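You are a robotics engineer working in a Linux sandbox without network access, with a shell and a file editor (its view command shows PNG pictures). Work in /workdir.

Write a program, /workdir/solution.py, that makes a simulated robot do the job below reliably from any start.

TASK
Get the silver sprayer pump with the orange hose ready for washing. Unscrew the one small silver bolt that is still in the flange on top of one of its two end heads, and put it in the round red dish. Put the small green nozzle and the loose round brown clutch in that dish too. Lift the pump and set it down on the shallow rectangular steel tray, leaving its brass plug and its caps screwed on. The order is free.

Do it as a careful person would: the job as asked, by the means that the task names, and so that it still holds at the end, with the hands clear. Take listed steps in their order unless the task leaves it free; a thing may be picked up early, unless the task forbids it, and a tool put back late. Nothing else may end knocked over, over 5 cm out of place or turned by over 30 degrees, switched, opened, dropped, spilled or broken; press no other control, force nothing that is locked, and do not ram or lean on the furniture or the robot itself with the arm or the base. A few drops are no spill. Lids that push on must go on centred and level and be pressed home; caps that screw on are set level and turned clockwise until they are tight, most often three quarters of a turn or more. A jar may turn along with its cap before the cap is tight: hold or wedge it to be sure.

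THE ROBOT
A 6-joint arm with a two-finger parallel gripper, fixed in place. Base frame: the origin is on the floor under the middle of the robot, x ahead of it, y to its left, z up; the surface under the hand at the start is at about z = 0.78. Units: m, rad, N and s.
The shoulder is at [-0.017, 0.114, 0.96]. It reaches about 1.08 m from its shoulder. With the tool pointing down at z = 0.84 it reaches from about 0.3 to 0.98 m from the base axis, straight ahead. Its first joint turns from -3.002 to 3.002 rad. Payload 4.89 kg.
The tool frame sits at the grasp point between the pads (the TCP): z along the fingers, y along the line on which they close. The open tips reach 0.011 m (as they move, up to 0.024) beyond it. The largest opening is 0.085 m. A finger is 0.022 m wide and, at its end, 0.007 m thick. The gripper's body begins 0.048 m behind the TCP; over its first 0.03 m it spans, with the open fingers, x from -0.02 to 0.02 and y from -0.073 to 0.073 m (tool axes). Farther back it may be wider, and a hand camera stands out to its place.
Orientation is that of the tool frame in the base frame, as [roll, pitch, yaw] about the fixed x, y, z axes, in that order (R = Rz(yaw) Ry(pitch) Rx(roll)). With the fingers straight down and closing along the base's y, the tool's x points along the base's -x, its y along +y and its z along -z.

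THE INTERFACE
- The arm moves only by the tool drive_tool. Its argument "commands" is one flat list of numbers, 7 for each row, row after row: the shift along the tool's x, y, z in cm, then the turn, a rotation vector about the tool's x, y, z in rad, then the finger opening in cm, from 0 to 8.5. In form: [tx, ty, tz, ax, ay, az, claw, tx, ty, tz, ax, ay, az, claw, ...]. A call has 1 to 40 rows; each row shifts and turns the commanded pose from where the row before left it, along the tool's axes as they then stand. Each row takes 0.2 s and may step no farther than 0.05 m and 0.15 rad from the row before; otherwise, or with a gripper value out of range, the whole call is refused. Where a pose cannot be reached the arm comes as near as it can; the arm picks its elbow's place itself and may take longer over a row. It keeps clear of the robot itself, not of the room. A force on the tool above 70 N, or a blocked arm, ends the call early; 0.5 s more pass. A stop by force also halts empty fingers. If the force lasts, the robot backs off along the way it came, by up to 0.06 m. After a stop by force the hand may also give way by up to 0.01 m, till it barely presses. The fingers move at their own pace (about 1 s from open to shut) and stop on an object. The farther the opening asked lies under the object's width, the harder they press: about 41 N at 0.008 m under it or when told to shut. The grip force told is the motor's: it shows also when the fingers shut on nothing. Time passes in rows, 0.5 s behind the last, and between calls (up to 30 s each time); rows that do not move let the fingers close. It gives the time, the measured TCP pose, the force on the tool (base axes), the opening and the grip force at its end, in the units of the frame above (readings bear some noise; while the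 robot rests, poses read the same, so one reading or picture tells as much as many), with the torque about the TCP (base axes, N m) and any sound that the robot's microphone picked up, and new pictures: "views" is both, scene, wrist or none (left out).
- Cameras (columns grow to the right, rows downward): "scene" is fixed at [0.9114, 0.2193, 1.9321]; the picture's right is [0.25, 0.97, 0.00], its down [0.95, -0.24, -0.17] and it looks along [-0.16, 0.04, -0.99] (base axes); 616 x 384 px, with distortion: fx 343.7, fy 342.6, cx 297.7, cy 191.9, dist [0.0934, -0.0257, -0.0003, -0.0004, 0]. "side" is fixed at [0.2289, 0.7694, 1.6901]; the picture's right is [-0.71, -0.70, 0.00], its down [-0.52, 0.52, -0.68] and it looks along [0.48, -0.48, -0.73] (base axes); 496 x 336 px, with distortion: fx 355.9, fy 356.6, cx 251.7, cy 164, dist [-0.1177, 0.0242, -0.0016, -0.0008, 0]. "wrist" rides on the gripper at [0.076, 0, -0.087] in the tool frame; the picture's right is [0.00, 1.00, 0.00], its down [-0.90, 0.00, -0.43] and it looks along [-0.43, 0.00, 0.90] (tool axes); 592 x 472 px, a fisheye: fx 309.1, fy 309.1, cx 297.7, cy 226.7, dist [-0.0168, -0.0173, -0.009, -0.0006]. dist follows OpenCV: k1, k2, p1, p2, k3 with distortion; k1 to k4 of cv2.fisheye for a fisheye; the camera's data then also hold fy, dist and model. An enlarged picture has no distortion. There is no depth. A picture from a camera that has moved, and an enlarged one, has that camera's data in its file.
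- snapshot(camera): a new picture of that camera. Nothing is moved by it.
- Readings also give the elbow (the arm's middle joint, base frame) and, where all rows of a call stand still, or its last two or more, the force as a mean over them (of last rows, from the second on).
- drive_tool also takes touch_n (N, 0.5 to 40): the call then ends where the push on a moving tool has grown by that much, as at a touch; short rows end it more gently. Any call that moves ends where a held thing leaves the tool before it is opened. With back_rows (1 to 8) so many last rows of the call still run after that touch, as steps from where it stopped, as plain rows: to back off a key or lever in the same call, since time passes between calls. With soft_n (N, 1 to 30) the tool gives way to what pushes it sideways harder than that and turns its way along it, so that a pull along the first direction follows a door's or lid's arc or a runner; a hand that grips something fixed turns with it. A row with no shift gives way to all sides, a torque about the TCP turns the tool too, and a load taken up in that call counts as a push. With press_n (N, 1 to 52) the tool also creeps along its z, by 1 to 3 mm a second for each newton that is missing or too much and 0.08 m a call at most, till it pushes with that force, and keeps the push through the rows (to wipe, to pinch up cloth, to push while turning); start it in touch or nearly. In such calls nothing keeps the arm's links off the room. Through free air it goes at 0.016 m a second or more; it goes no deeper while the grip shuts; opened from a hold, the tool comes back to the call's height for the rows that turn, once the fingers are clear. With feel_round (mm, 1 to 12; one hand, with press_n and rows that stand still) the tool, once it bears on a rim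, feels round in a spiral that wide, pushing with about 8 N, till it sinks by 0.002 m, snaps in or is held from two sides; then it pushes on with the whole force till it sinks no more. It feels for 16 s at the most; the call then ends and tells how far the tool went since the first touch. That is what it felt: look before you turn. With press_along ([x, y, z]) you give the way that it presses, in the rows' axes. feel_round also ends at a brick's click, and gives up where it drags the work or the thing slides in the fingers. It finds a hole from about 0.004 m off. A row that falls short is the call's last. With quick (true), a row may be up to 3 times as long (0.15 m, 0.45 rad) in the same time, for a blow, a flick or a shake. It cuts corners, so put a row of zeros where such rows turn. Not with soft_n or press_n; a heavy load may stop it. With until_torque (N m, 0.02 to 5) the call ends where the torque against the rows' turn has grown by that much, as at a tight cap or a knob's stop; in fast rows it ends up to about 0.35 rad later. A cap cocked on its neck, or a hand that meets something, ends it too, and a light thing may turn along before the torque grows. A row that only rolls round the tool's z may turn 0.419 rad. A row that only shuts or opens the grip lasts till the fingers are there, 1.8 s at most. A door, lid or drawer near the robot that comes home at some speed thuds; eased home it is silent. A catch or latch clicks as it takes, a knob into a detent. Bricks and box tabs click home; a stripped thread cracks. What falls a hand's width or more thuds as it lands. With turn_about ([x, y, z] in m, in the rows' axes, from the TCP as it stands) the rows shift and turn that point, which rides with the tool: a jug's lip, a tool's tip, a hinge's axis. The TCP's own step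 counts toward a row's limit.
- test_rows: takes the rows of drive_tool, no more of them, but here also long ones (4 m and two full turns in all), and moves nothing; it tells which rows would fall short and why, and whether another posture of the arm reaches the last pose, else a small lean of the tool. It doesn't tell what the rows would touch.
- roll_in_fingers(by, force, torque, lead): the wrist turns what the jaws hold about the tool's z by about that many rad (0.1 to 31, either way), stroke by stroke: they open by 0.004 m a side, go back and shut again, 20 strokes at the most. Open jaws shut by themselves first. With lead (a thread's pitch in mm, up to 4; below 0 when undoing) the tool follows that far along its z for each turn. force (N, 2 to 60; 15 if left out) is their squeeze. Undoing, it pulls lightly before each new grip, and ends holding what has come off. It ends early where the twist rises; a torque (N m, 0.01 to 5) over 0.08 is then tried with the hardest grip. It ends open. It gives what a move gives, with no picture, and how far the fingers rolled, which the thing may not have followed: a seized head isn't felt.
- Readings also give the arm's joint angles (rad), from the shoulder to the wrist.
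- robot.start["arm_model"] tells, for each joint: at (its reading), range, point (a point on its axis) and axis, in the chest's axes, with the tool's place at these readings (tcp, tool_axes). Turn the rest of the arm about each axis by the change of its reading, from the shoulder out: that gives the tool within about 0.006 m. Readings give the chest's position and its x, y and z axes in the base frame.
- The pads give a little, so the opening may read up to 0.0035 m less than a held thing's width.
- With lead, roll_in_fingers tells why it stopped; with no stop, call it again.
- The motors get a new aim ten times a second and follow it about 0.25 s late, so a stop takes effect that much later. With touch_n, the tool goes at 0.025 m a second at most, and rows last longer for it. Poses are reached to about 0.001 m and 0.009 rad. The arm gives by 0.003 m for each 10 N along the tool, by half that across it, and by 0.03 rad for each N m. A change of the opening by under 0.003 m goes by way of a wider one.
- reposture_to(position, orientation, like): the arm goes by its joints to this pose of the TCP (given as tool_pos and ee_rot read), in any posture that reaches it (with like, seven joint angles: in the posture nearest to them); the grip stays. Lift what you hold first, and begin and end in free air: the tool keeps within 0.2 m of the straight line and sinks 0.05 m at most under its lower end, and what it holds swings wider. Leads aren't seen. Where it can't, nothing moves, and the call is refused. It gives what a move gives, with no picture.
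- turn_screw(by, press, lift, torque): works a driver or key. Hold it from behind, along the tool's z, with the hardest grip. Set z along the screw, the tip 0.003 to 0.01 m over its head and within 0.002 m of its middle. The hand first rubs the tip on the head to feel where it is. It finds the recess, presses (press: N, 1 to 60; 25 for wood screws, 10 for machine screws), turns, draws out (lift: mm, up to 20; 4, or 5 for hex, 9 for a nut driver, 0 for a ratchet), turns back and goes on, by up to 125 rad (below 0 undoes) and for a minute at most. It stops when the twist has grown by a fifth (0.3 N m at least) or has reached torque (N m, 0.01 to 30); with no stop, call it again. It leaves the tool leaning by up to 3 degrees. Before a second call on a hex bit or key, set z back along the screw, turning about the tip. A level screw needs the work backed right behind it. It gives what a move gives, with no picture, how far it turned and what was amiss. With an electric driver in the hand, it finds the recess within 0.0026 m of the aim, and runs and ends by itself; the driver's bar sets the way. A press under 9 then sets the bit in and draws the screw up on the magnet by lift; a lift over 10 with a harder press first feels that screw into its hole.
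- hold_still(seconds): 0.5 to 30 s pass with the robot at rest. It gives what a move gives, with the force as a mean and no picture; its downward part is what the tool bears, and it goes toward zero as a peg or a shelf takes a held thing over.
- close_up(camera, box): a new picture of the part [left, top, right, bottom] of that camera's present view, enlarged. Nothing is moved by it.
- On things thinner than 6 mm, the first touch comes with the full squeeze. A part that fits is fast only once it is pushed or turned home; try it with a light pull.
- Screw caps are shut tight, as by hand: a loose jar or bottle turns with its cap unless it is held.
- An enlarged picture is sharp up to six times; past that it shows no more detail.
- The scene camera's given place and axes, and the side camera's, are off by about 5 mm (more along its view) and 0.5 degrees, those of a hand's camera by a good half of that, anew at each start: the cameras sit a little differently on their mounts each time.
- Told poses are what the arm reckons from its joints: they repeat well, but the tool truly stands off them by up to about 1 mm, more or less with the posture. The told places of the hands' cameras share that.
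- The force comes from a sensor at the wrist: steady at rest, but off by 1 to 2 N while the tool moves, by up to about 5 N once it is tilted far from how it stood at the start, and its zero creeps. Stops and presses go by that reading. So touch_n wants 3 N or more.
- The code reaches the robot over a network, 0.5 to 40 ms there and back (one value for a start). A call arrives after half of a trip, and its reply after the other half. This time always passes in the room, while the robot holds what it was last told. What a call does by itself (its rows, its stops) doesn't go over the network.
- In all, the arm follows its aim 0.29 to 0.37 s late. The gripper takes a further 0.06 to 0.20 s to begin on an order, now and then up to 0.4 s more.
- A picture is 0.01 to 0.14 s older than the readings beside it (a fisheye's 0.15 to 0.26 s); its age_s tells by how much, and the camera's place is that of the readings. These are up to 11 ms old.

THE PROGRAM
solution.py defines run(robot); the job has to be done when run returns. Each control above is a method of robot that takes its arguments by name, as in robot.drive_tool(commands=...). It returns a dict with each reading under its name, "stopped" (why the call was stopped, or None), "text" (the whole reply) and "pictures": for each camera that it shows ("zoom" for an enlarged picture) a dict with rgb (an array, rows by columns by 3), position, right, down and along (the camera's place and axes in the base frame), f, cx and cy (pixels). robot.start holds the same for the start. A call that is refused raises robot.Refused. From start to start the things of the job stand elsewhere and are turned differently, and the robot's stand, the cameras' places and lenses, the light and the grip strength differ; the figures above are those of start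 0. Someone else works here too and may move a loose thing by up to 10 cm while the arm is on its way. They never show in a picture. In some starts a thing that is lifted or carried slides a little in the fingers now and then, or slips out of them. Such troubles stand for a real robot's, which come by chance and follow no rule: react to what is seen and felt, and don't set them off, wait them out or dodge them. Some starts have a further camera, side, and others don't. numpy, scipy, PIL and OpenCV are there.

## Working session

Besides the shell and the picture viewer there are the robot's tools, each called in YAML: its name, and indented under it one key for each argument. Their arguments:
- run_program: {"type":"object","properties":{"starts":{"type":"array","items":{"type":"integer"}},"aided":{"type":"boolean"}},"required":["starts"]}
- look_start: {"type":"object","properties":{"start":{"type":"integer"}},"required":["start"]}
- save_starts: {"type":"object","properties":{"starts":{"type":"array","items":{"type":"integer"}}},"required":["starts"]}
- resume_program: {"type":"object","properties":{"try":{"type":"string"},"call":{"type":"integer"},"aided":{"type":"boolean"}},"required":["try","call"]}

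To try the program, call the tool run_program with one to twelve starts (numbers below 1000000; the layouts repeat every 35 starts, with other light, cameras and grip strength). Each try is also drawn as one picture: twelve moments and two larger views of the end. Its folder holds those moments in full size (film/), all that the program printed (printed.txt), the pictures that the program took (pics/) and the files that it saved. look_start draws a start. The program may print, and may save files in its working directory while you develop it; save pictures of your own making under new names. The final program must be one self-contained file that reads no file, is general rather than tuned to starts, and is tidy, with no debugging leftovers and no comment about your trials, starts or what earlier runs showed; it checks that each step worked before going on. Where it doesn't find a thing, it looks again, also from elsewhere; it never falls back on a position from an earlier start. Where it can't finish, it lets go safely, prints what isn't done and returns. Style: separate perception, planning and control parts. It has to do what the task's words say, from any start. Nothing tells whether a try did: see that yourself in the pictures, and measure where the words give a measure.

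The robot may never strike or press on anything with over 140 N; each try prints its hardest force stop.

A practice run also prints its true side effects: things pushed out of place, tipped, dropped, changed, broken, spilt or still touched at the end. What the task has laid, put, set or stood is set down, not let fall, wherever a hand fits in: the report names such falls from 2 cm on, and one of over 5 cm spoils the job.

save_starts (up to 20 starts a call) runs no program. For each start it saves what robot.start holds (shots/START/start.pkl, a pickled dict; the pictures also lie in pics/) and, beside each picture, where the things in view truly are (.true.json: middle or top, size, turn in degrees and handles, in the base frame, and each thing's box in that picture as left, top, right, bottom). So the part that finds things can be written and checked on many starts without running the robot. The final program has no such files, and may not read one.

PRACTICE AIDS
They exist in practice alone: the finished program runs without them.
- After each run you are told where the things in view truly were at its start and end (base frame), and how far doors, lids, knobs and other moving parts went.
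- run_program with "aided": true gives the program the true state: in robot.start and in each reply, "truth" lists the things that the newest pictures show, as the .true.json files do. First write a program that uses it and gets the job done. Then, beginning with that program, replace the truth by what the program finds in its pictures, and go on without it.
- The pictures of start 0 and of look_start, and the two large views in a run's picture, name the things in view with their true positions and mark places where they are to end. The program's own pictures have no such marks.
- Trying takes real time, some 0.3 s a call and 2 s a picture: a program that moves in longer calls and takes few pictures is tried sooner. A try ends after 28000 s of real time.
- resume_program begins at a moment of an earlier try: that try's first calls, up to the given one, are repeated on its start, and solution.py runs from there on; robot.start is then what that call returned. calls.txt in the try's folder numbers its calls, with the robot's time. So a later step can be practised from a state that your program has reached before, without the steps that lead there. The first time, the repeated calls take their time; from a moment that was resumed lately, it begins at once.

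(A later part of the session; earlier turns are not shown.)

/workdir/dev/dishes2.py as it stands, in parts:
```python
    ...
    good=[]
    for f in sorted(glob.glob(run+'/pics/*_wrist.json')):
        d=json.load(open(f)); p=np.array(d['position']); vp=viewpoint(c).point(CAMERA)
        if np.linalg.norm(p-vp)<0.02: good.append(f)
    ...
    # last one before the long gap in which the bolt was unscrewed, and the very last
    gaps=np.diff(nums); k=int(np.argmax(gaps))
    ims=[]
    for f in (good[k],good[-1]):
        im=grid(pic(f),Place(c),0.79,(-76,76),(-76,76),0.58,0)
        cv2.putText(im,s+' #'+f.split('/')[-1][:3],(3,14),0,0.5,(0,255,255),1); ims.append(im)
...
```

View /workdir/v/a.png

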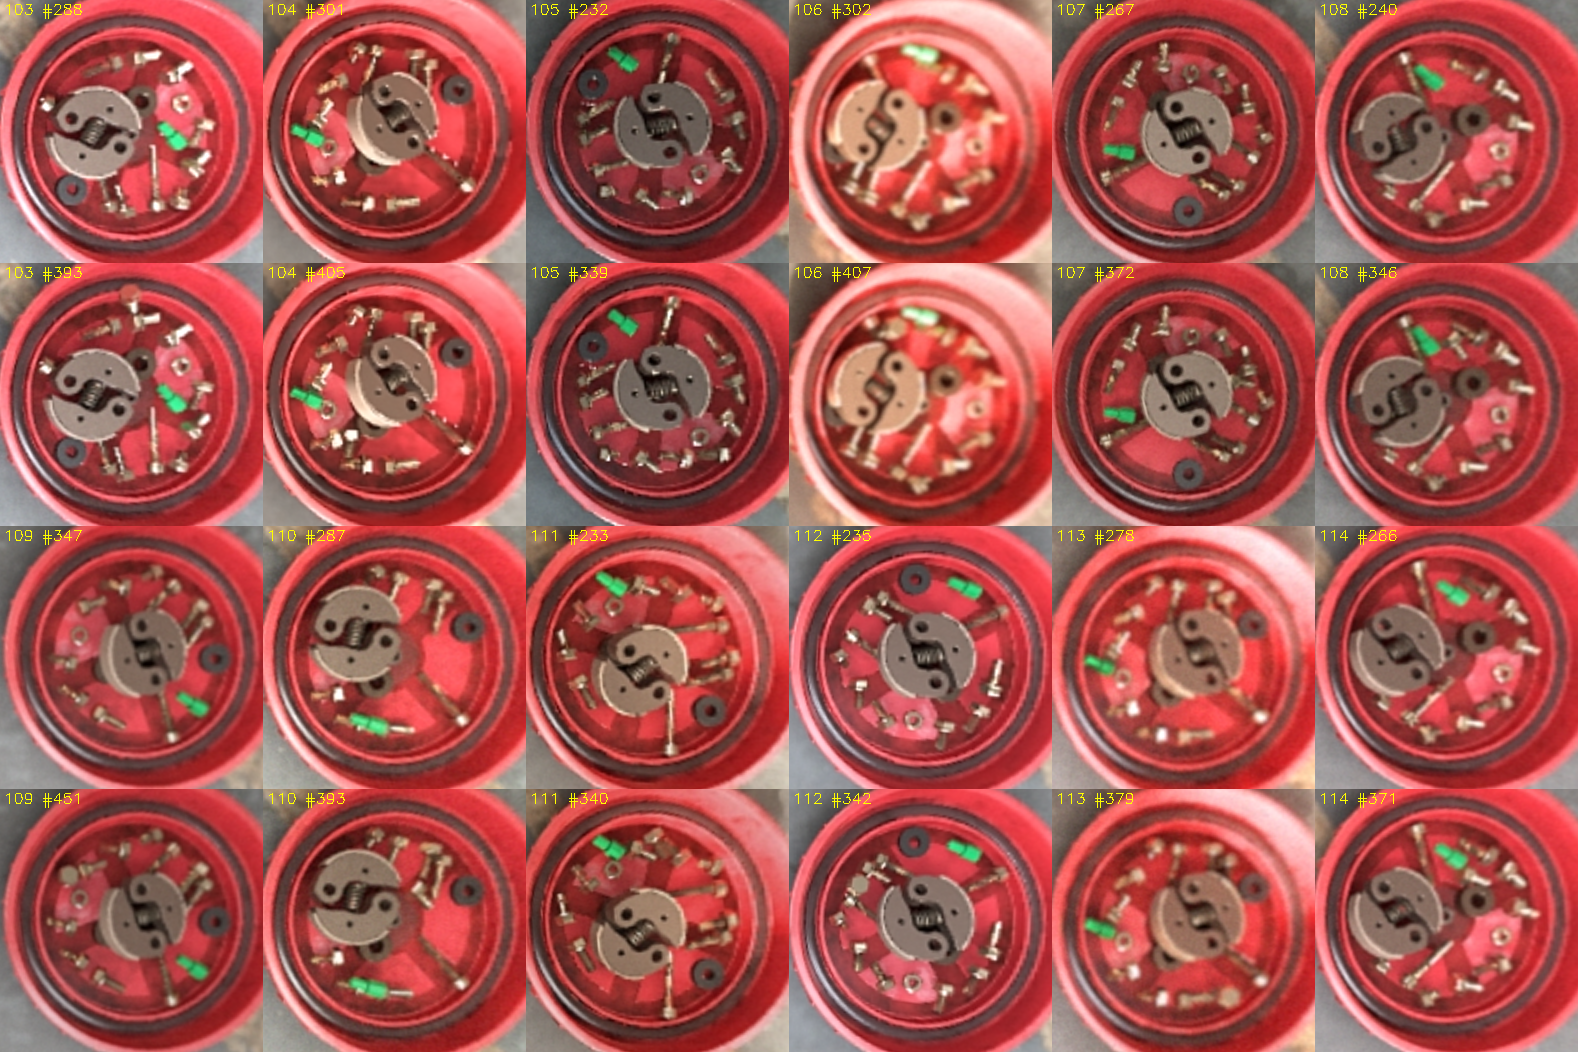

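```bash
cd /workdir && python3 - <<'E'
s=open('dev/dishes2.py').read()
s=s.replace("""    good=[]
    for f in sorted(glob.glob(run+'/pics/*_wrist.json')):""","""    good=[]
    for f in sorted(glob.glob(run+'/pics/*_zoom.json')):""")
s=s.replace("""    gaps=np.diff(nums); k=int(np.argmax(gaps))""","""    k=max(i for i,n in enumerate(nums) if n<nums[-1]-60)""")
s=s.replace("(-76,76),(-76,76),0.58","(-70,70),(-70,70),0.535")
open('dev/dishes2.py','w').write(s)
E
rm v/a.png; python3 dev/dishes2.py 054 103:1.041:0.023 104:1.022:0.027 105:0.989:0.058 106:1.081:0.045 107:0.89:0.212 108:1.048:-0.02 109:0.966:0.105 110:1.038:0.051 111:1.029:0.078 112:0.995:-0.047 113:0.996:0.015 114:1.044:0.045; ls v/a.png
```

```text
v/a.png
```

View /workdir/v/a.png

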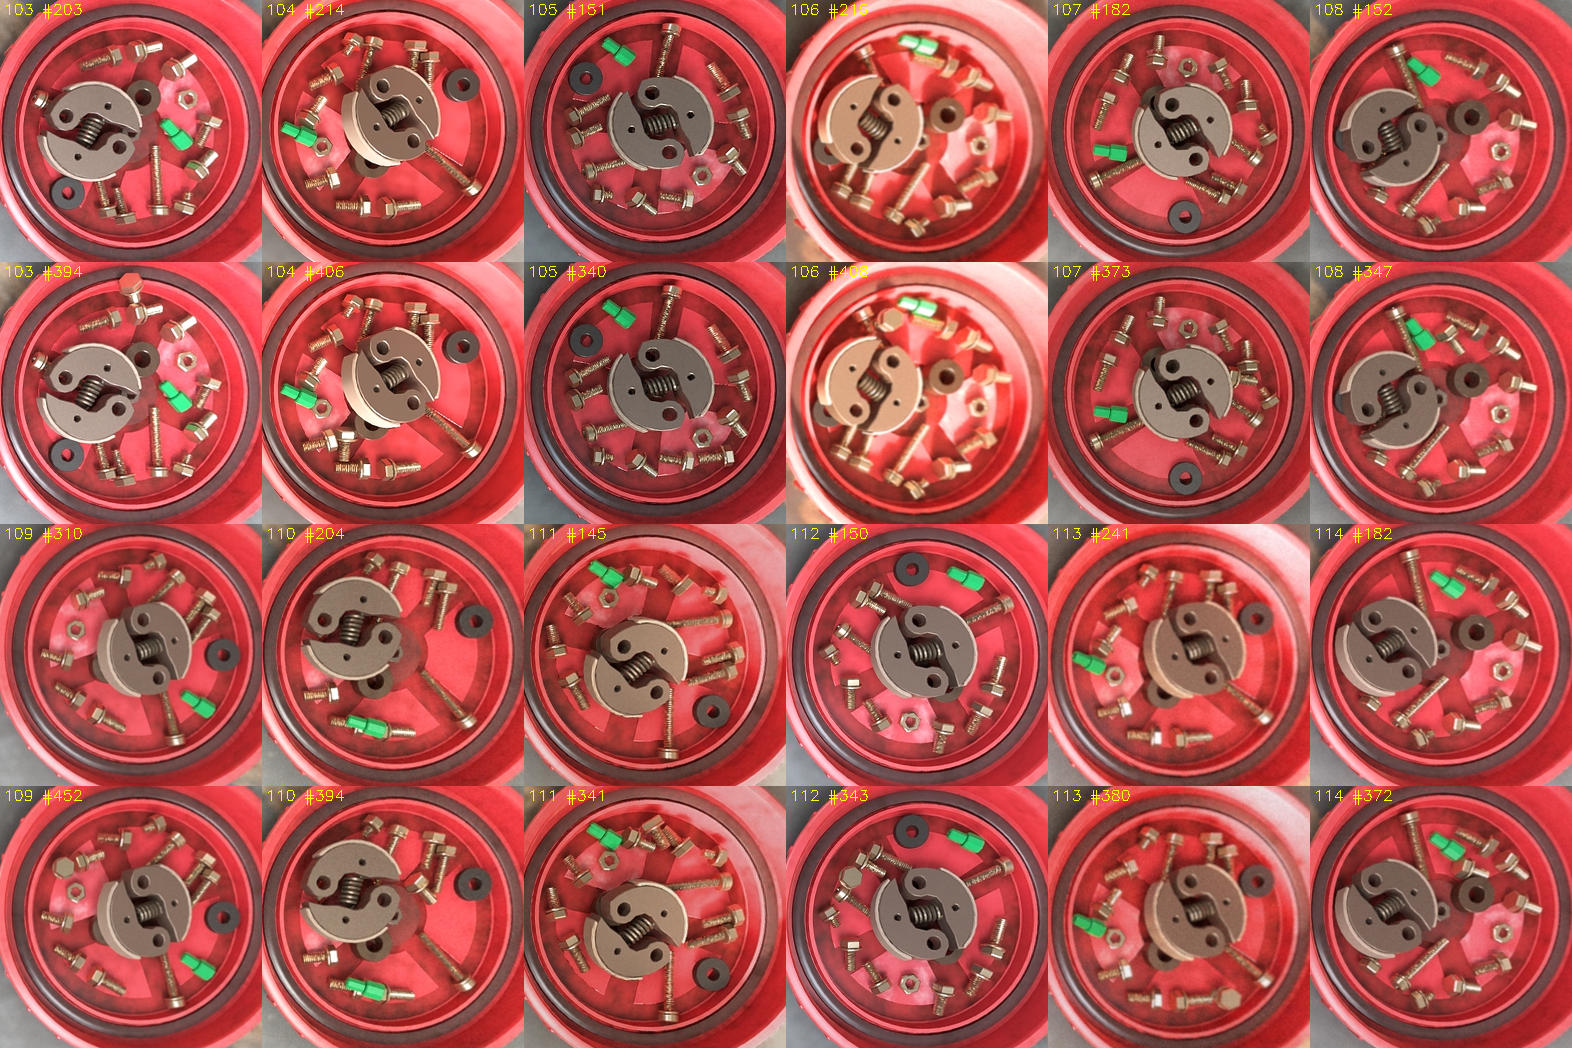

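View /workdir/runs/054_start109/film.png

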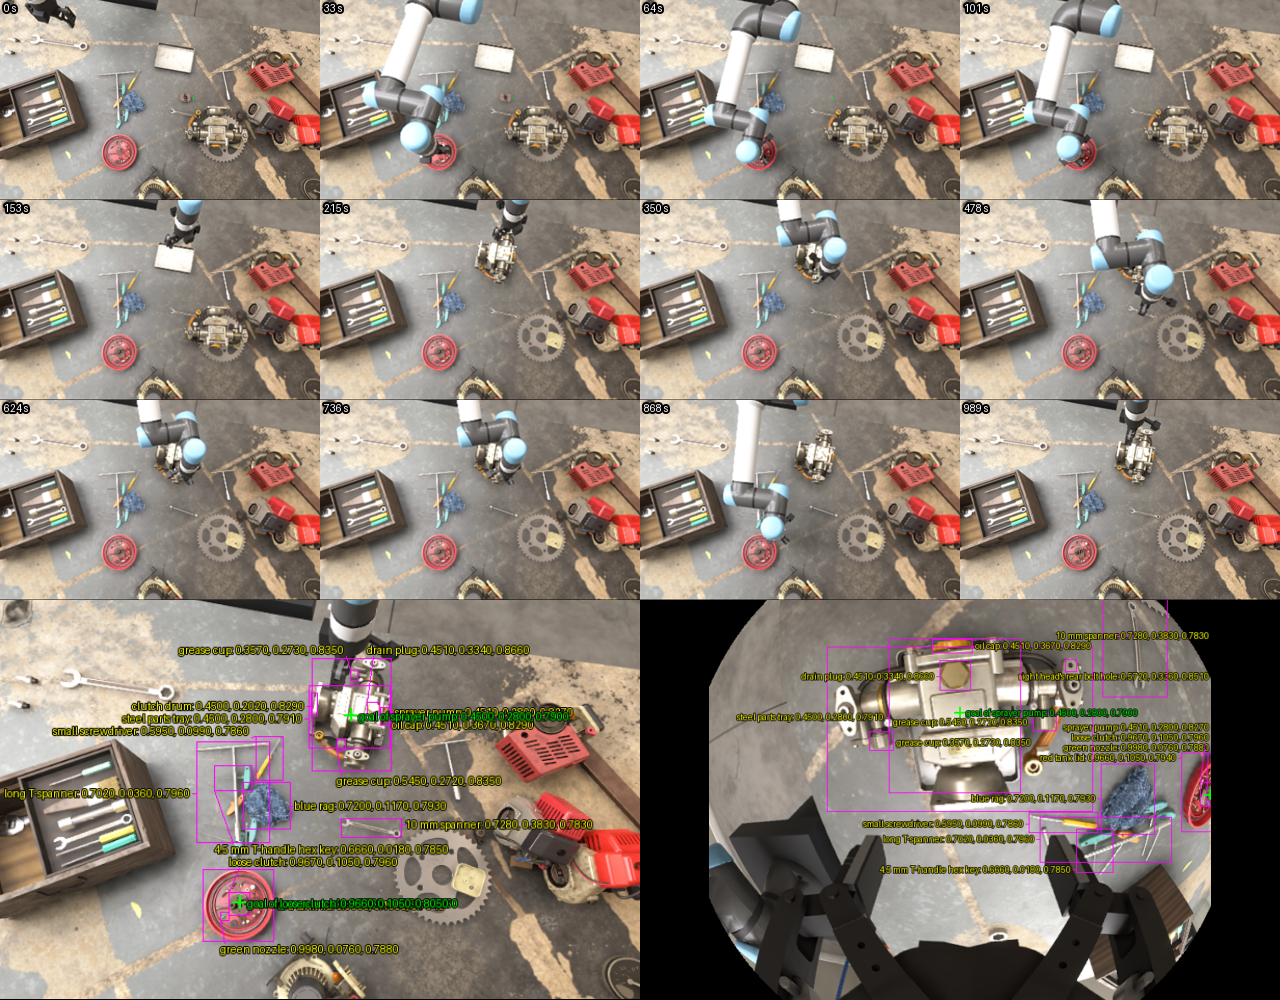

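run_program:
  starts: [115,116,117,118,119,120,121,122,123,124,125,126]

```text
start 115: the program ran to its end; ended at 822 s after 372 calls; force stops 0; side effects: none; picture: runs/055_start115/film.png
truly, at the start (base frame, m): green nozzle middle [0.644, 0.36, 0.784], turned -158.0 degrees; red tank lid middle [0.993, 0.024, 0.794], turned -35.0 degrees; sprayer pump middle [0.77, 0.475, 0.825], turned -82.0 degrees; steel parts tray middle [0.45, 0.23, 0.791], turned -90.0 degrees; loose clutch middle [0.646, 0.32, 0.785], turned -90.0 degrees; short T-spanner middle [0.544, 0.51, 0.786], turned 18.0 degrees; clutch drum middle [0.693, 0.464, 0.825], turned to 0.0 degrees (shut 0.0, open 360.0); clutch rotor middle [0.425, 0.675, 0.84], turned to -0.0 degrees (shut 0.0, open 360.0)
truly, at the end (base frame, m): green nozzle middle [0.976, 0.064, 0.788], turned 126.0 degrees; red tank lid middle [0.993, 0.024, 0.794], turned -35.0 degrees; right head's rear bolt hole middle [0.57, 0.289, 0.851], turned -1.0 degrees; sprayer pump middle [0.449, 0.234, 0.826], turned -1.0 degrees; steel parts tray middle [0.451, 0.23, 0.791], turned -90.0 degrees; loose clutch middle [1.001, 0.032, 0.797], turned 179.0 degrees; drain plug middle [0.449, 0.287, 0.866], turned -1.0 degrees; clutch drum middle [0.448, 0.156, 0.826], turned to 0.0 degrees (shut 0.0, open 360.0); grease cup middle [0.354, 0.227, 0.834], turned 179.0 degrees; grease cup middle [0.542, 0.225, 0.834], turned 179.0 degrees; oil cap middle [0.45, 0.321, 0.83], turned -1.0 degrees; small screwdriver middle [0.595, 0.049, 0.786], turned 162.0 degrees; 4.5 mm T-handle hex key middle [0.666, -0.032, 0.785], turned -80.0 degrees; blue rag middle [0.72, 0.067, 0.793]; long T-spanner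 middle [0.702, -0.014, 0.796], turned 16.0 degrees; 10 mm spanner middle [0.728, 0.332, 0.783], turned -92.0 degrees
truly, parts that move: clutch drum turns from 0 (shut) to 360 (open) degrees: 0 at the start, 0 to 0 on the way, 0 at the end; clutch rotor turns from 0 (shut) to 360 (open) degrees: -0 at the start, -0 to -0 on the way, 0 at the end; primer bulb slides from 0 (shut) to 6 (open) mm: -0 at the start, -0 to -0 on the way, -0 at the end

start 116: the program ran to its end; ended at 680 s after 310 calls; force stops 0; side effects: none; picture: runs/055_start116/film.png
truly, at the start (base frame, m): green nozzle middle [0.644, 0.36, 0.784], turned -158.0 degrees; red tank lid middle [1.012, 0.019, 0.794], turned 22.0 degrees; sprayer pump middle [0.77, 0.475, 0.825], turned -82.0 degrees; steel parts tray middle [0.45, 0.23, 0.791], turned -90.0 degrees; loose clutch middle [0.646, 0.32, 0.785], turned -90.0 degrees; short T-spanner middle [0.544, 0.51, 0.786], turned 18.0 degrees; small screwdriver middle [0.595, 0.049, 0.786], turned 162.0 degrees; clutch drum middle [0.693, 0.464, 0.825], turned to 0.0 degrees (shut 0.0, open 360.0); 10 mm spanner middle [0.729, 0.332, 0.783], turned -92.0 degrees; grease cup middle [0.775, 0.381, 0.833], turned 98.0 degrees; blue rag middle [0.72, 0.067, 0.793]; 4.5 mm T-handle hex key middle [0.666, -0.032, 0.785], turned -80.0 degrees
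truly, at the end (base frame, m): green nozzle middle [0.967, 0.027, 0.788], turned 164.0 degrees; red tank lid middle [1.012, 0.019, 0.794], turned 22.0 degrees; right head's rear bolt hole middle [0.571, 0.287, 0.851], turned 0.0 degrees; sprayer pump middle [0.45, 0.23, 0.827], turned 0.0 degrees; steel parts tray middle [0.45, 0.231, 0.791], turned -90.0 degrees; loose clutch middle [1.009, 0.022, 0.796], turned -147.0 degrees; drain plug middle [0.45, 0.284, 0.866], turned 0.0 degrees; clutch drum middle [0.449, 0.153, 0.829], turned to -0.1 degrees (shut 0.0, open 360.0); grease cup middle [0.356, 0.223, 0.835], turned 180.0 degrees; grease cup middle [0.544, 0.222, 0.835], turned 180.0 degrees; oil cap middle [0.45, 0.317, 0.829], turned 0.0 degrees; small screwdriver middle [0.595, 0.049, 0.786], turned 162.0 degrees; 4.5 mm T-handle hex key middle [0.666, -0.032, 0.785], turned -80.0 degrees; blue rag middle [0.72, 0.067, 0.793]; long T-spanner middle [0.702, -0.014, 0.796], turned 16.0 degrees; 10 mm spanner middle [0.729, 0.333, 0.783], turned -92.0 degrees
truly, parts that move: clutch drum turns from 0 (shut) to 360 (open) degrees: 0 at the start, -0.1 to 0 on the way, -0.1 at the end; clutch rotor turns from 0 (shut) to 360 (open) degrees: 0 at the start, 0 to 0 on the way, 0 at the end; primer bulb slides from 0 (shut) to 6 (open) mm: -0 at the start, -0 to -0 on the way, -0 at the end

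start 117: the program ran to its end; ended at 815 s after 368 calls; force stops 0; side effects: none; picture: runs/055_start117/film.png
truly, at the start (base frame, m): green nozzle middle [0.644, 0.36, 0.784], turned -158.0 degrees; red tank lid middle [0.957, 0.03, 0.794], turned 0.0 degrees; sprayer pump middle [0.77, 0.475, 0.825], turned -82.0 degrees; steel parts tray middle [0.45, 0.23, 0.791], turned -90.0 degrees; loose clutch middle [0.646, 0.32, 0.785], turned -90.0 degrees; short T-spanner middle [0.544, 0.51, 0.786], turned 18.0 degrees; clutch drum middle [0.693, 0.464, 0.825], turned to 0.0 degrees (shut 0.0, open 360.0); small screwdriver middle [0.595, 0.049, 0.786], turned 162.0 degrees; clutch rotor middle [0.425, 0.675, 0.84], turned to -0.0 degrees (shut 0.0, open 360.0); 10 mm spanner middle [0.729, 0.332, 0.783], turned -92.0 degrees; stripped engine middle [0.451, 0.697, 0.844], turned -90.0 degrees
truly, at the end (base frame, m): green nozzle middle [0.941, 0.008, 0.788], turned 141.0 degrees; red tank lid middle [0.957, 0.03, 0.794], turned 0.0 degrees; right head's rear bolt hole middle [0.571, 0.287, 0.851], turned -1.0 degrees; sprayer pump middle [0.45, 0.231, 0.827], turned -1.0 degrees; steel parts tray middle [0.45, 0.23, 0.791], turned -90.0 degrees; loose clutch middle [0.974, 0.05, 0.796], turned -87.0 degrees; drain plug middle [0.45, 0.285, 0.866], turned -1.0 degrees; clutch drum middle [0.449, 0.154, 0.829], turned to -0.1 degrees (shut 0.0, open 360.0); grease cup middle [0.355, 0.225, 0.835], turned 179.0 degrees; grease cup middle [0.543, 0.223, 0.835], turned 179.0 degrees; oil cap middle [0.451, 0.319, 0.829], turned -1.0 degrees; small screwdriver middle [0.595, 0.049, 0.786], turned 162.0 degrees; 4.5 mm T-handle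 hex key middle [0.666, -0.032, 0.785], turned -80.0 degrees; blue rag middle [0.72, 0.067, 0.793]; long T-spanner middle [0.702, -0.014, 0.796], turned 16.0 degrees; 10 mm spanner middle [0.727, 0.333, 0.783], turned -92.0 degrees
truly, parts that move: clutch drum turns from 0 (shut) to 360 (open) degrees: 0 at the start, -0.2 to 0 on the way, -0.1 at the end; clutch rotor turns from 0 (shut) to 360 (open) degrees: -0 at the start, -0 to -0 on the way, 0 at the end; primer bulb slides from 0 (shut) to 6 (open) mm: -0 at the start, -0 to -0 on the way, -0 at the end
While trying to set the pump in the tray: what the fingers held has slipped out.
While trying to set the pump in the tray: what the fingers held has slipped out.

start 118: the program ran to its end; ended at 847 s after 411 calls; force stops 0; side effects: none; picture: runs/055_start118/film.png
truly, at the start (base frame, m): green nozzle middle [0.644, 0.31, 0.784], turned -158.0 degrees; red tank lid middle [0.993, -0.018, 0.794], turned 168.0 degrees; sprayer pump middle [0.769, 0.425, 0.825], turned -82.0 degrees; steel parts tray middle [0.45, 0.18, 0.791], turned -90.0 degrees; loose clutch middle [0.646, 0.271, 0.785], turned -90.0 degrees; short T-spanner middle [0.544, 0.46, 0.786], turned 18.0 degrees; small screwdriver middle [0.595, -0.001, 0.786], turned 162.0 degrees; clutch drum middle [0.693, 0.414, 0.825], turned to 0.0 degrees (shut 0.0, open 360.0); 10 mm spanner middle [0.729, 0.283, 0.783], turned -92.0 degrees; grease cup middle [0.775, 0.331, 0.833], turned 98.0 degrees; blue rag middle [0.72, 0.017, 0.793]; 4.5 mm T-handle hex key middle [0.666, -0.082, 0.785], turned -80.0 degrees; long T-spanner middle [0.702, -0.064, 0.796], turned 16.0 degrees
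truly, at the end (base frame, m): green nozzle middle [0.946, -0.015, 0.788], turned 159.0 degrees; red tank lid middle [0.993, -0.018, 0.794], turned 168.0 degrees; right head's rear bolt hole middle [0.571, 0.237, 0.85], turned -1.0 degrees; sprayer pump middle [0.449, 0.182, 0.827], turned -1.0 degrees; steel parts tray middle [0.45, 0.18, 0.791], turned -90.0 degrees; loose clutch middle [0.992, -0.02, 0.797], turned -169.0 degrees; drain plug middle [0.45, 0.236, 0.866], turned -1.0 degrees; clutch drum middle [0.448, 0.104, 0.829], turned to 0.0 degrees (shut 0.0, open 360.0); grease cup middle [0.355, 0.175, 0.835], turned 179.0 degrees; grease cup middle [0.543, 0.173, 0.835], turned 179.0 degrees; oil cap middle [0.45, 0.269, 0.829], turned -1.0 degrees; small screwdriver middle [0.595, -0.001, 0.786], turned 162.0 degrees; 4.5 mm T-handle hex key middle [0.666, -0.082, 0.785], turned -80.0 degrees; blue rag middle [0.72, 0.017, 0.793]; long T-spanner middle [0.702, -0.064, 0.796], turned 16.0 degrees; 10 mm spanner middle [0.727, 0.281, 0.783], turned -92.0 degrees
truly, parts that move: clutch drum turns from 0 (shut) to 360 (open) degrees: 0 at the start, 0 to 0.2 on the way, 0 at the end; clutch rotor turns from 0 (shut) to 360 (open) degrees: 0 at the start, 0 to 0 on the way, 0 at the end; primer bulb slides from 0 (shut) to 6 (open) mm: -0 at the start, -0 to -0 on the way, -0 at the end
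While trying to unscrew the bolt and put it in the dish: what the fingers held has slipped out.

start 119: the program ran to its end; ended at 709 s after 336 calls; force stops 0; side effects: none; picture: runs/055_start119/film.png
truly, at the start (base frame, m): green nozzle middle [0.644, 0.36, 0.784], turned -158.0 degrees; red tank lid middle [1.032, 0.045, 0.794], turned 102.0 degrees; sprayer pump middle [0.77, 0.475, 0.825], turned -82.0 degrees; steel parts tray middle [0.45, 0.23, 0.791], turned -90.0 degrees; loose clutch middle [0.646, 0.32, 0.785], turned -90.0 degrees; clutch rotor middle [0.425, 0.675, 0.84], turned to -0.0 degrees (shut 0.0, open 360.0); stripped engine middle [0.451, 0.697, 0.844], turned -90.0 degrees; primer bulb middle [0.395, 0.737, 0.873], slid to -0.0 (shut 0.0, open 0.006); choke lever middle [0.437, 0.771, 0.893], turned to 0.0 degrees (shut 0.0, open 60.0); short T-spanner middle [0.544, 0.51, 0.786], turned 18.0 degrees; clutch rotor middle [0.661, 0.635, 0.846], turned to 0.0 degrees (shut 0.0, open 360.0); black-hooded engine middle [0.679, 0.686, 0.87], turned -90.0 degrees; clutch drum middle [0.693, 0.464, 0.825], turned to 0.0 degrees (shut 0.0, open 360.0); square timber block middle [0.615, 0.712, 0.798], turned -90.0 degrees; valve cover middle [0.693, 0.593, 0.787], turned -70.0 degrees; grease cup middle [0.749, 0.567, 0.833], turned 98.0 degrees
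truly, at the end (base frame, m): green nozzle middle [1.021, 0.026, 0.788], turned 149.0 degrees; red tank lid middle [1.032, 0.045, 0.794], turned 102.0 degrees; right head's rear bolt hole middle [0.57, 0.288, 0.85], turned 0.0 degrees; sprayer pump middle [0.449, 0.231, 0.827], turned 0.0 degrees; steel parts tray middle [0.449, 0.23, 0.791], turned -90.0 degrees; loose clutch middle [1.009, 0.061, 0.795], turned -146.0 degrees; drain plug middle [0.449, 0.285, 0.866], turned 0.0 degrees; clutch drum middle [0.449, 0.154, 0.829], turned to -0.0 degrees (shut 0.0, open 360.0); grease cup middle [0.355, 0.224, 0.835], turned 180.0 degrees; grease cup middle [0.543, 0.224, 0.835], turned 180.0 degrees; oil cap middle [0.449, 0.319, 0.829], turned 0.0 degrees; small screwdriver middle [0.595, 0.049, 0.786], turned 162.0 degrees; 4.5 mm T-handle hex key middle [0.666, -0.032, 0.785], turned -80.0 degrees; blue rag middle [0.72, 0.067, 0.793]; long T-spanner middle [0.702, -0.014, 0.796], turned 16.0 degrees; 10 mm spanner middle [0.727, 0.331, 0.783], turned -92.0 degrees
truly, parts that move: clutch rotor turns from 0 (shut) to 360 (open) degrees: -0 at the start, -0 to -0 on the way, -0 at the end; primer bulb slides from 0 (shut) to 6 (open) mm: -0 at the start, -0 to -0 on the way, -0 at the end; choke lever turns from 0 (shut) to 60 (open) degrees: 0 at the start, 0 to 0 on the way, 0 at the end; clutch rotor turns from 0 (shut) to 360 (open) degrees: 0 at the start, 0 to 0 on the way, 0 at the end; clutch drum turns from 0 (shut) to 360 (open) degrees: 0 at the start, 0 to 0.1 on the way, -0 at the end; clutch rotor turns from 0 (shut) to 360 (open) degrees: 0 at the start, 0 to 0 on the way, 0 at the end
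While trying to put the nozzle in the dish: the fingers have missed the nozzle.

start 120: the program ran to its end; ended at 744 s after 322 calls; force stops 0; side effects: none; picture: runs/055_start120/film.png
truly, at the start (base frame, m): green nozzle middle [0.644, 0.41, 0.784], turned -158.0 degrees; red tank lid middle [0.999, 0.072, 0.794], turned 130.0 degrees; sprayer pump middle [0.77, 0.525, 0.825], turned -82.0 degrees; steel parts tray middle [0.45, 0.28, 0.791], turned -90.0 degrees; loose clutch middle [0.646, 0.37, 0.785], turned -90.0 degrees; small screwdriver middle [0.595, 0.099, 0.786], turned 162.0 degrees; 4.5 mm T-handle hex key middle [0.666, 0.018, 0.785], turned -80.0 degrees; long T-spanner middle [0.702, 0.036, 0.796], turned 16.0 degrees; blue rag middle [0.72, 0.117, 0.793]; 3 mm T-handle hex key middle [0.714, 0.002, 0.787], turned -117.0 degrees; 4 mm T-handle hex key middle [0.794, 0.041, 0.785], turned -86.0 degrees; steel pin middle [0.8, 0.084, 0.789], turned -172.0 degrees; 3 mm T-handle hex key middle [0.822, 0.02, 0.787], turned -98.0 degrees; green screwdriver middle [0.755, -0.264, 0.941], turned -58.0 degrees; yellow screwdriver middle [0.888, -0.19, 0.943], turned -59.0 degrees; cleaning brush middle [0.806, -0.245, 0.94], turned 122.0 degrees
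truly, at the end (base frame, m): green nozzle middle [0.965, 0.1, 0.788], turned 144.0 degrees; red tank lid middle [0.999, 0.072, 0.794], turned 130.0 degrees; right head's rear bolt hole middle [0.572, 0.338, 0.851], turned 0.0 degrees; sprayer pump middle [0.451, 0.281, 0.827], turned 0.0 degrees; steel parts tray middle [0.451, 0.28, 0.791], turned -90.0 degrees; loose clutch middle [0.998, 0.07, 0.797], turned -83.0 degrees; drain plug middle [0.451, 0.335, 0.866], turned 0.0 degrees; clutch drum middle [0.45, 0.204, 0.829], turned to -0.1 degrees (shut 0.0, open 360.0); grease cup middle [0.357, 0.275, 0.835], turned 180.0 degrees; grease cup middle [0.545, 0.273, 0.835], turned 180.0 degrees; oil cap middle [0.451, 0.369, 0.829], turned 0.0 degrees; small screwdriver middle [0.595, 0.099, 0.786], turned 162.0 degrees; 4.5 mm T-handle hex key middle [0.666, 0.018, 0.785], turned -80.0 degrees; blue rag middle [0.72, 0.117, 0.793]; long T-spanner middle [0.702, 0.036, 0.796], turned 16.0 degrees; 10 mm spanner middle [0.729, 0.382, 0.783], turned -92.0 degrees
truly, parts that move: clutch drum turns from 0 (shut) to 360 (open) degrees: 0 at the start, -0.1 to 0 on the way, -0.1 at the end; clutch rotor turns from 0 (shut) to 360 (open) degrees: 0 at the start, 0 to 0 on the way, -0 at the end; primer bulb slides from 0 (shut) to 6 (open) mm: -0 at the start, -0 to -0 on the way, -0 at the end
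While trying to unscrew the bolt and put it in the dish: what the fingers held has slipped out.
While trying to unscrew the bolt and put it in the dish: the hand cannot get at the bolt.

start 121: the program ran to its end; ended at 728 s after 339 calls; force stops 0; side effects: none; picture: runs/055_start121/film.png
truly, at the start (base frame, m): green nozzle middle [0.644, 0.36, 0.784], turned -158.0 degrees; red tank lid middle [1.047, 0.022, 0.794], turned -177.0 degrees; sprayer pump middle [0.769, 0.475, 0.825], turned -82.0 degrees; steel parts tray middle [0.45, 0.23, 0.791], turned -90.0 degrees; loose clutch middle [0.646, 0.321, 0.785], turned -90.0 degrees; 10 mm spanner middle [0.729, 0.333, 0.783], turned -92.0 degrees; clutch drum middle [0.693, 0.464, 0.825], turned to 0.0 degrees (shut 0.0, open 360.0); small screwdriver middle [0.595, 0.049, 0.786], turned 162.0 degrees; grease cup middle [0.775, 0.381, 0.833], turned 98.0 degrees; short T-spanner middle [0.544, 0.51, 0.786], turned 18.0 degrees; blue rag middle [0.72, 0.067, 0.793]; head bolt middle [0.843, 0.363, 0.853], turned -82.0 degrees; 4.5 mm T-handle hex key middle [0.666, -0.032, 0.785], turned -80.0 degrees; long T-spanner middle [0.702, -0.014, 0.796], turned 16.0 degrees; drain plug middle [0.822, 0.483, 0.865], turned -82.0 degrees; 3 mm T-handle hex key middle [0.714, -0.048, 0.787], turned -117.0 degrees
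truly, at the end (base frame, m): green nozzle middle [1.071, 0.034, 0.788], turned 125.0 degrees; red tank lid middle [1.047, 0.022, 0.794], turned -177.0 degrees; right head's rear bolt hole middle [0.569, 0.288, 0.85], turned 0.0 degrees; sprayer pump middle [0.448, 0.231, 0.827], turned 0.0 degrees; steel parts tray middle [0.45, 0.23, 0.791], turned -90.0 degrees; loose clutch middle [1.017, 0.026, 0.798], turned -148.0 degrees; drain plug middle [0.448, 0.285, 0.866], turned 0.0 degrees; clutch drum middle [0.448, 0.154, 0.829], turned to 0.1 degrees (shut 0.0, open 360.0); grease cup middle [0.354, 0.223, 0.835], turned 180.0 degrees; grease cup middle [0.542, 0.223, 0.835], turned 180.0 degrees; oil cap middle [0.448, 0.319, 0.829], turned 0.0 degrees; small screwdriver middle [0.595, 0.049, 0.786], turned 162.0 degrees; 4.5 mm T-handle hex key middle [0.666, -0.032, 0.785], turned -80.0 degrees; blue rag middle [0.72, 0.067, 0.793]; long T-spanner middle [0.702, -0.014, 0.796], turned 16.0 degrees; 10 mm spanner middle [0.727, 0.333, 0.783], turned -92.0 degrees
truly, parts that move: clutch drum turns from 0 (shut) to 360 (open) degrees: 0 at the start, 0 to 0.2 on the way, 0.1 at the end; clutch rotor turns from 0 (shut) to 360 (open) degrees: 0 at the start, 0 to 0 on the way, 0 at the end; primer bulb slides from 0 (shut) to 6 (open) mm: -0 at the start, -0 to -0 on the way, -0 at the end
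While trying to put the nozzle in the dish: the fingers have missed the nozzle.

start 122: the program ran to its end; ended at 859 s after 407 calls; force stops 0; side effects: none; picture: runs/055_start122/film.png
truly, at the start (base frame, m): green nozzle middle [0.644, 0.36, 0.784], turned -158.0 degrees; red tank lid middle [1.062, 0.002, 0.794], turned 117.0 degrees; sprayer pump middle [0.77, 0.475, 0.825], turned -82.0 degrees; steel parts tray middle [0.45, 0.23, 0.791], turned -90.0 degrees; loose clutch middle [0.646, 0.32, 0.785], turned -90.0 degrees; short T-spanner middle [0.544, 0.51, 0.786], turned 18.0 degrees; clutch drum middle [0.693, 0.464, 0.825], turned to 0.0 degrees (shut 0.0, open 360.0); grease cup middle [0.775, 0.381, 0.833], turned 98.0 degrees; 10 mm spanner middle [0.729, 0.332, 0.783], turned -92.0 degrees; clutch rotor middle [0.661, 0.635, 0.846], turned to 0.0 degrees (shut 0.0, open 360.0); clutch rotor middle [0.425, 0.675, 0.84], turned to -0.0 degrees (shut 0.0, open 360.0); stripped engine middle [0.451, 0.697, 0.844], turned -90.0 degrees; head bolt middle [0.843, 0.363, 0.853], turned -82.0 degrees; drain plug middle [0.822, 0.482, 0.865], turned -82.0 degrees; grease cup middle [0.749, 0.567, 0.833], turned 98.0 degrees; valve cover middle [0.693, 0.593, 0.787], turned -70.0 degrees
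truly, at the end (base frame, m): green nozzle middle [1.027, -0.029, 0.793], turned 163.0 degrees; red tank lid middle [1.062, 0.002, 0.794], turned 117.0 degrees; right head's rear bolt hole middle [0.57, 0.287, 0.85], turned 0.0 degrees; sprayer pump middle [0.449, 0.23, 0.827], turned 0.0 degrees; steel parts tray middle [0.45, 0.23, 0.791], turned -90.0 degrees; loose clutch middle [1.037, 0.011, 0.795], turned -145.0 degrees; drain plug middle [0.449, 0.284, 0.866], turned 0.0 degrees; clutch drum middle [0.449, 0.153, 0.829], turned to 0.1 degrees (shut 0.0, open 360.0); grease cup middle [0.355, 0.223, 0.835], turned 180.0 degrees; grease cup middle [0.543, 0.222, 0.835], turned 180.0 degrees; oil cap middle [0.449, 0.318, 0.829], turned 0.0 degrees; small screwdriver middle [0.595, 0.049, 0.786], turned 162.0 degrees; 4.5 mm T-handle hex key middle [0.666, -0.032, 0.785], turned -80.0 degrees; blue rag middle [0.72, 0.067, 0.793]; long T-spanner middle [0.702, -0.014, 0.796], turned 16.0 degrees; 10 mm spanner middle [0.727, 0.333, 0.783], turned -92.0 degrees
truly, parts that move: clutch drum turns from 0 (shut) to 360 (open) degrees: 0 at the start, 0 to 0.2 on the way, 0.1 at the end; clutch rotor turns from 0 (shut) to 360 (open) degrees: 0 at the start, 0 to 0 on the way, 0 at the end; clutch rotor turns from 0 (shut) to 360 (open) degrees: -0 at the start, -0 to -0 on the way, -0 at the end; clutch rotor turns from 0 (shut) to 360 (open) degrees: 0 at the start, 0 to 0 on the way, 0 at the end; primer bulb slides from 0 (shut) to 6 (open) mm: -0 at the start, -0 to -0 on the way, -0 at the end; starter handle slides from 0 (shut) to 450 (open) mm: -0 at the start, -0 to -0 on the way, -0 at the end; choke lever turns from 0 (shut) to 60 (open) degrees: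 0 at the start, 0 to 0 on the way, -0 at the end; clutch rotor turns from 0 (shut) to 360 (open) degrees: -0 at the start, -0 to -0 on the way, -0 at the end
While trying to put the clutch in the dish: what the fingers held has slipped out.
While trying to unscrew the bolt and put it in the dish: what the fingers held has slipped out.

start 123: the program ran to its end; ended at 784 s after 346 calls; force stops 0; side effects: none; picture: runs/055_start123/film.png
truly, at the start (base frame, m): green nozzle middle [0.644, 0.31, 0.784], turned -158.0 degrees; red tank lid middle [0.996, -0.015, 0.794], turned 22.0 degrees; sprayer pump middle [0.77, 0.425, 0.825], turned -82.0 degrees; steel parts tray middle [0.45, 0.18, 0.791], turned -90.0 degrees; loose clutch middle [0.646, 0.27, 0.785], turned -90.0 degrees; green screwdriver middle [0.755, -0.364, 0.941], turned -58.0 degrees; long T-spanner middle [0.702, -0.064, 0.796], turned 16.0 degrees; 4.5 mm T-handle hex key middle [0.666, -0.082, 0.785], turned -80.0 degrees; small screwdriver middle [0.595, -0.001, 0.786], turned 162.0 degrees; cleaning brush middle [0.806, -0.345, 0.94], turned 122.0 degrees; 19 mm plug spanner middle [0.834, -0.308, 0.945], turned -59.0 degrees; 3 mm T-handle hex key middle [0.714, -0.098, 0.787], turned -117.0 degrees; yellow screwdriver middle [0.888, -0.29, 0.943], turned -59.0 degrees; blue rag middle [0.72, 0.017, 0.793]; teal screwdriver middle [0.906, -0.277, 0.943], turned -57.0 degrees; tool tray middle [0.831, -0.335, 0.942], turned -58.0 degrees
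truly, at the end (base frame, m): green nozzle middle [0.947, -0.02, 0.795], turned 159.0 degrees; red tank lid middle [0.996, -0.015, 0.794], turned 22.0 degrees; right head's rear bolt hole middle [0.569, 0.236, 0.85], turned 0.0 degrees; sprayer pump middle [0.448, 0.179, 0.827], turned 0.0 degrees; steel parts tray middle [0.449, 0.18, 0.791], turned -90.0 degrees; loose clutch middle [0.995, -0.013, 0.796], turned -91.0 degrees; drain plug middle [0.448, 0.233, 0.866], turned 0.0 degrees; clutch drum middle [0.448, 0.101, 0.829], turned to 0.1 degrees (shut 0.0, open 360.0); grease cup middle [0.354, 0.171, 0.835], turned 180.0 degrees; grease cup middle [0.542, 0.171, 0.835], turned 180.0 degrees; oil cap middle [0.449, 0.266, 0.829], turned 0.0 degrees; small screwdriver middle [0.595, -0.001, 0.786], turned 162.0 degrees; 4.5 mm T-handle hex key middle [0.666, -0.082, 0.785], turned -80.0 degrees; blue rag middle [0.72, 0.017, 0.793]; long T-spanner middle [0.702, -0.064, 0.796], turned 16.0 degrees; 10 mm spanner middle [0.73, 0.284, 0.783], turned -92.0 degrees
truly, parts that move: clutch drum turns from 0 (shut) to 360 (open) degrees: 0 at the start, 0 to 0.2 on the way, 0.1 at the end; clutch rotor turns from 0 (shut) to 360 (open) degrees: 0 at the start, 0 to 0 on the way, 0 at the end; primer bulb slides from 0 (shut) to 6 (open) mm: -0 at the start, -0 to -0 on the way, -0 at the end

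start 124: the program ran to its end; ended at 640 s after 275 calls; force stops 0; side effects: none; picture: runs/055_start124/film.png
truly, at the start (base frame, m): red tank lid middle [1.018, 0.012, 0.794], turned -2.0 degrees; sprayer pump middle [0.769, 0.475, 0.825], turned -82.0 degrees; steel parts tray middle [0.45, 0.23, 0.791], turned -90.0 degrees; loose clutch middle [0.646, 0.321, 0.785], turned -90.0 degrees; small screwdriver middle [0.595, 0.049, 0.786], turned 162.0 degrees; 4.5 mm T-handle hex key middle [0.666, -0.032, 0.785], turned -80.0 degrees; long T-spanner middle [0.702, -0.014, 0.796], turned 16.0 degrees; blue rag middle [0.72, 0.067, 0.793]
truly, at the end (base frame, m): green nozzle middle [0.969, 0.011, 0.793], turned 158.0 degrees; red tank lid middle [1.018, 0.012, 0.794], turned -2.0 degrees; right head's rear bolt hole middle [0.569, 0.288, 0.851], turned -1.0 degrees; sprayer pump middle [0.447, 0.232, 0.826], turned -1.0 degrees; steel parts tray middle [0.45, 0.23, 0.791], turned -90.0 degrees; loose clutch middle [1.016, 0.015, 0.797], turned -149.0 degrees; drain plug middle [0.448, 0.285, 0.866], turned -1.0 degrees; clutch drum middle [0.446, 0.155, 0.826], turned to 0.0 degrees (shut 0.0, open 360.0); grease cup middle [0.353, 0.226, 0.834], turned 179.0 degrees; grease cup middle [0.541, 0.223, 0.834], turned 179.0 degrees; oil cap middle [0.448, 0.32, 0.83], turned -1.0 degrees; small screwdriver middle [0.595, 0.049, 0.786], turned 162.0 degrees; 4.5 mm T-handle hex key middle [0.666, -0.032, 0.785], turned -80.0 degrees; blue rag middle [0.72, 0.067, 0.793]; long T-spanner middle [0.702, -0.014, 0.796], turned 16.0 degrees; 10 mm spanner middle [0.729, 0.333, 0.783], turned -92.0 degrees
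truly, parts that move: clutch drum turns from 0 (shut) to 360 (open) degrees: 0 at the start, 0 to 0 on the way, 0 at the end; clutch rotor turns from 0 (shut) to 360 (open) degrees: 0 at the start, 0 to 0 on the way, 0 at the end; primer bulb slides from 0 (shut) to 6 (open) mm: -0 at the start, -0 to -0 on the way, -0 at the end

start 125: the program ran to its end; ended at 883 s after 412 calls; force stops 0; side effects: none; picture: runs/055_start125/film.png
truly, at the start (base frame, m): green nozzle middle [0.644, 0.36, 0.784], turned -158.0 degrees; red tank lid middle [1.049, -0.021, 0.794], turned -1.0 degrees; sprayer pump middle [0.77, 0.475, 0.825], turned -82.0 degrees; steel parts tray middle [0.45, 0.23, 0.791], turned -90.0 degrees; loose clutch middle [0.646, 0.32, 0.785], turned -90.0 degrees; clutch rotor middle [0.425, 0.675, 0.84], turned to -0.0 degrees (shut 0.0, open 360.0); short T-spanner middle [0.544, 0.51, 0.786], turned 18.0 degrees; stripped engine middle [0.451, 0.697, 0.844], turned -90.0 degrees; primer bulb middle [0.395, 0.737, 0.873], slid to -0.0 (shut 0.0, open 0.006); choke lever middle [0.437, 0.771, 0.893], turned to 0.0 degrees (shut 0.0, open 60.0); clutch drum middle [0.693, 0.464, 0.825], turned to 0.0 degrees (shut 0.0, open 360.0); clutch rotor middle [0.661, 0.635, 0.846], turned to 0.0 degrees (shut 0.0, open 360.0)
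truly, at the end (base frame, m): green nozzle middle [1.065, 0.009, 0.788], turned 136.0 degrees; red tank lid middle [1.049, -0.021, 0.794], turned -1.0 degrees; right head's rear bolt hole middle [0.57, 0.288, 0.851], turned 0.0 degrees; sprayer pump middle [0.449, 0.232, 0.826], turned 0.0 degrees; steel parts tray middle [0.45, 0.229, 0.791], turned -90.0 degrees; loose clutch middle [1.029, -0.014, 0.795], turned -115.0 degrees; drain plug middle [0.449, 0.285, 0.866], turned 0.0 degrees; clutch drum middle [0.448, 0.155, 0.826], turned to 0.0 degrees (shut 0.0, open 360.0); grease cup middle [0.355, 0.225, 0.834], turned 180.0 degrees; grease cup middle [0.543, 0.224, 0.834], turned 180.0 degrees; oil cap middle [0.449, 0.319, 0.83], turned 0.0 degrees; small screwdriver middle [0.595, 0.049, 0.786], turned 162.0 degrees; 4.5 mm T-handle hex key middle [0.666, -0.032, 0.785], turned -80.0 degrees; blue rag middle [0.72, 0.067, 0.793]; long T-spanner middle [0.702, -0.014, 0.796], turned 16.0 degrees; 10 mm spanner middle [0.728, 0.333, 0.783], turned -92.0 degrees
truly, parts that move: clutch rotor turns from 0 (shut) to 360 (open) degrees: -0 at the start, -0 to -0 on the way, -0 at the end; primer bulb slides from 0 (shut) to 6 (open) mm: -0 at the start, -0 to -0 on the way, -0 at the end; choke lever turns from 0 (shut) to 60 (open) degrees: 0 at the start, 0 to 0 on the way, 0 at the end; clutch drum turns from 0 (shut) to 360 (open) degrees: 0 at the start, 0 to 0 on the way, 0 at the end; clutch rotor turns from 0 (shut) to 360 (open) degrees: 0 at the start, 0 to 0 on the way, 0 at the end; clutch rotor turns from 0 (shut) to 360 (open) degrees: 0 at the start, 0 to 0 on the way, 0 at the end; starter handle slides from 0 (shut) to 450 (open) mm: -0 at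 the start, -0 to -0 on the way, -0 at the end
While trying to put the clutch in the dish: what the fingers held has slipped out.
While trying to put the clutch in the dish: what the fingers held has slipped out.

start 126: the program ran to its end; ended at 692 s after 318 calls; force stops 0; side effects: none; picture: runs/055_start126/film.png
truly, at the start (base frame, m): green nozzle middle [0.644, 0.36, 0.784], turned -158.0 degrees; red tank lid middle [1.001, -0.016, 0.794], turned 4.0 degrees; sprayer pump middle [0.769, 0.475, 0.825], turned -82.0 degrees; steel parts tray middle [0.45, 0.23, 0.791], turned -90.0 degrees; loose clutch middle [0.646, 0.321, 0.785], turned -90.0 degrees; small screwdriver middle [0.595, 0.049, 0.786], turned 162.0 degrees; 4.5 mm T-handle hex key middle [0.666, -0.032, 0.785], turned -80.0 degrees; long T-spanner middle [0.702, -0.014, 0.796], turned 16.0 degrees; blue rag middle [0.72, 0.067, 0.793]; 3 mm T-handle hex key middle [0.714, -0.048, 0.787], turned -117.0 degrees; 4 mm T-handle hex key middle [0.794, -0.009, 0.785], turned -86.0 degrees; steel pin middle [0.8, 0.034, 0.789], turned -172.0 degrees; 3 mm T-handle hex key middle [0.822, -0.03, 0.787], turned -98.0 degrees; green screwdriver middle [0.755, -0.314, 0.941], turned -58.0 degrees; yellow screwdriver middle [0.888, -0.24, 0.943], turned -59.0 degrees; cleaning brush middle [0.806, -0.294, 0.94], turned 122.0 degrees
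truly, at the end (base frame, m): green nozzle middle [0.961, 0.008, 0.79], turned 129.0 degrees; red tank lid middle [1.001, -0.016, 0.794], turned 4.0 degrees; right head's rear bolt hole middle [0.571, 0.286, 0.85], turned 0.0 degrees; sprayer pump middle [0.449, 0.229, 0.827], turned 0.0 degrees; steel parts tray middle [0.45, 0.23, 0.791], turned -90.0 degrees; loose clutch middle [0.999, -0.013, 0.796], turned -169.0 degrees; drain plug middle [0.45, 0.283, 0.866], turned 0.0 degrees; clutch drum middle [0.449, 0.152, 0.829], turned to 0.0 degrees (shut 0.0, open 360.0); grease cup middle [0.355, 0.222, 0.835], turned 180.0 degrees; grease cup middle [0.543, 0.221, 0.835], turned 180.0 degrees; oil cap middle [0.45, 0.316, 0.829], turned 0.0 degrees; small screwdriver middle [0.595, 0.049, 0.786], turned 162.0 degrees; 4.5 mm T-handle hex key middle [0.666, -0.032, 0.785], turned -80.0 degrees; blue rag middle [0.72, 0.067, 0.793]; long T-spanner middle [0.702, -0.014, 0.796], turned 16.0 degrees; 10 mm spanner middle [0.727, 0.331, 0.783], turned -93.0 degrees
truly, parts that move: clutch drum turns from 0 (shut) to 360 (open) degrees: 0 at the start, -0.2 to 0.2 on the way, 0 at the end; clutch rotor turns from 0 (shut) to 360 (open) degrees: 0 at the start, 0 to 0 on the way, 0 at the end; primer bulb slides from 0 (shut) to 6 (open) mm: -0 at the start, -0 to -0 on the way, -0 at the end; clutch rotor turns from 0 (shut) to 360 (open) degrees: 0 at the start, 0 to 0 on the way, 0 at the end; clutch rotor turns from 0 (shut) to 360 (open) degrees: -0 at the start, -0 to -0 on the way, -0 at the end
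```

```bash
cd /workdir && rm v/a.png; python3 dev/dishes2.py 055 115:0.993:0.024 116:1.012:0.019 117:0.957:0.03 118:0.993:-0.018 119:1.032:0.045 120:0.999:0.072 121:1.047:0.022 122:1.062:0.002 123:0.996:-0.015 124:1.018:0.012 125:1.049:-0.021 126:1.001:-0.016; ls v/a.png
```

```text
v/a.png
```

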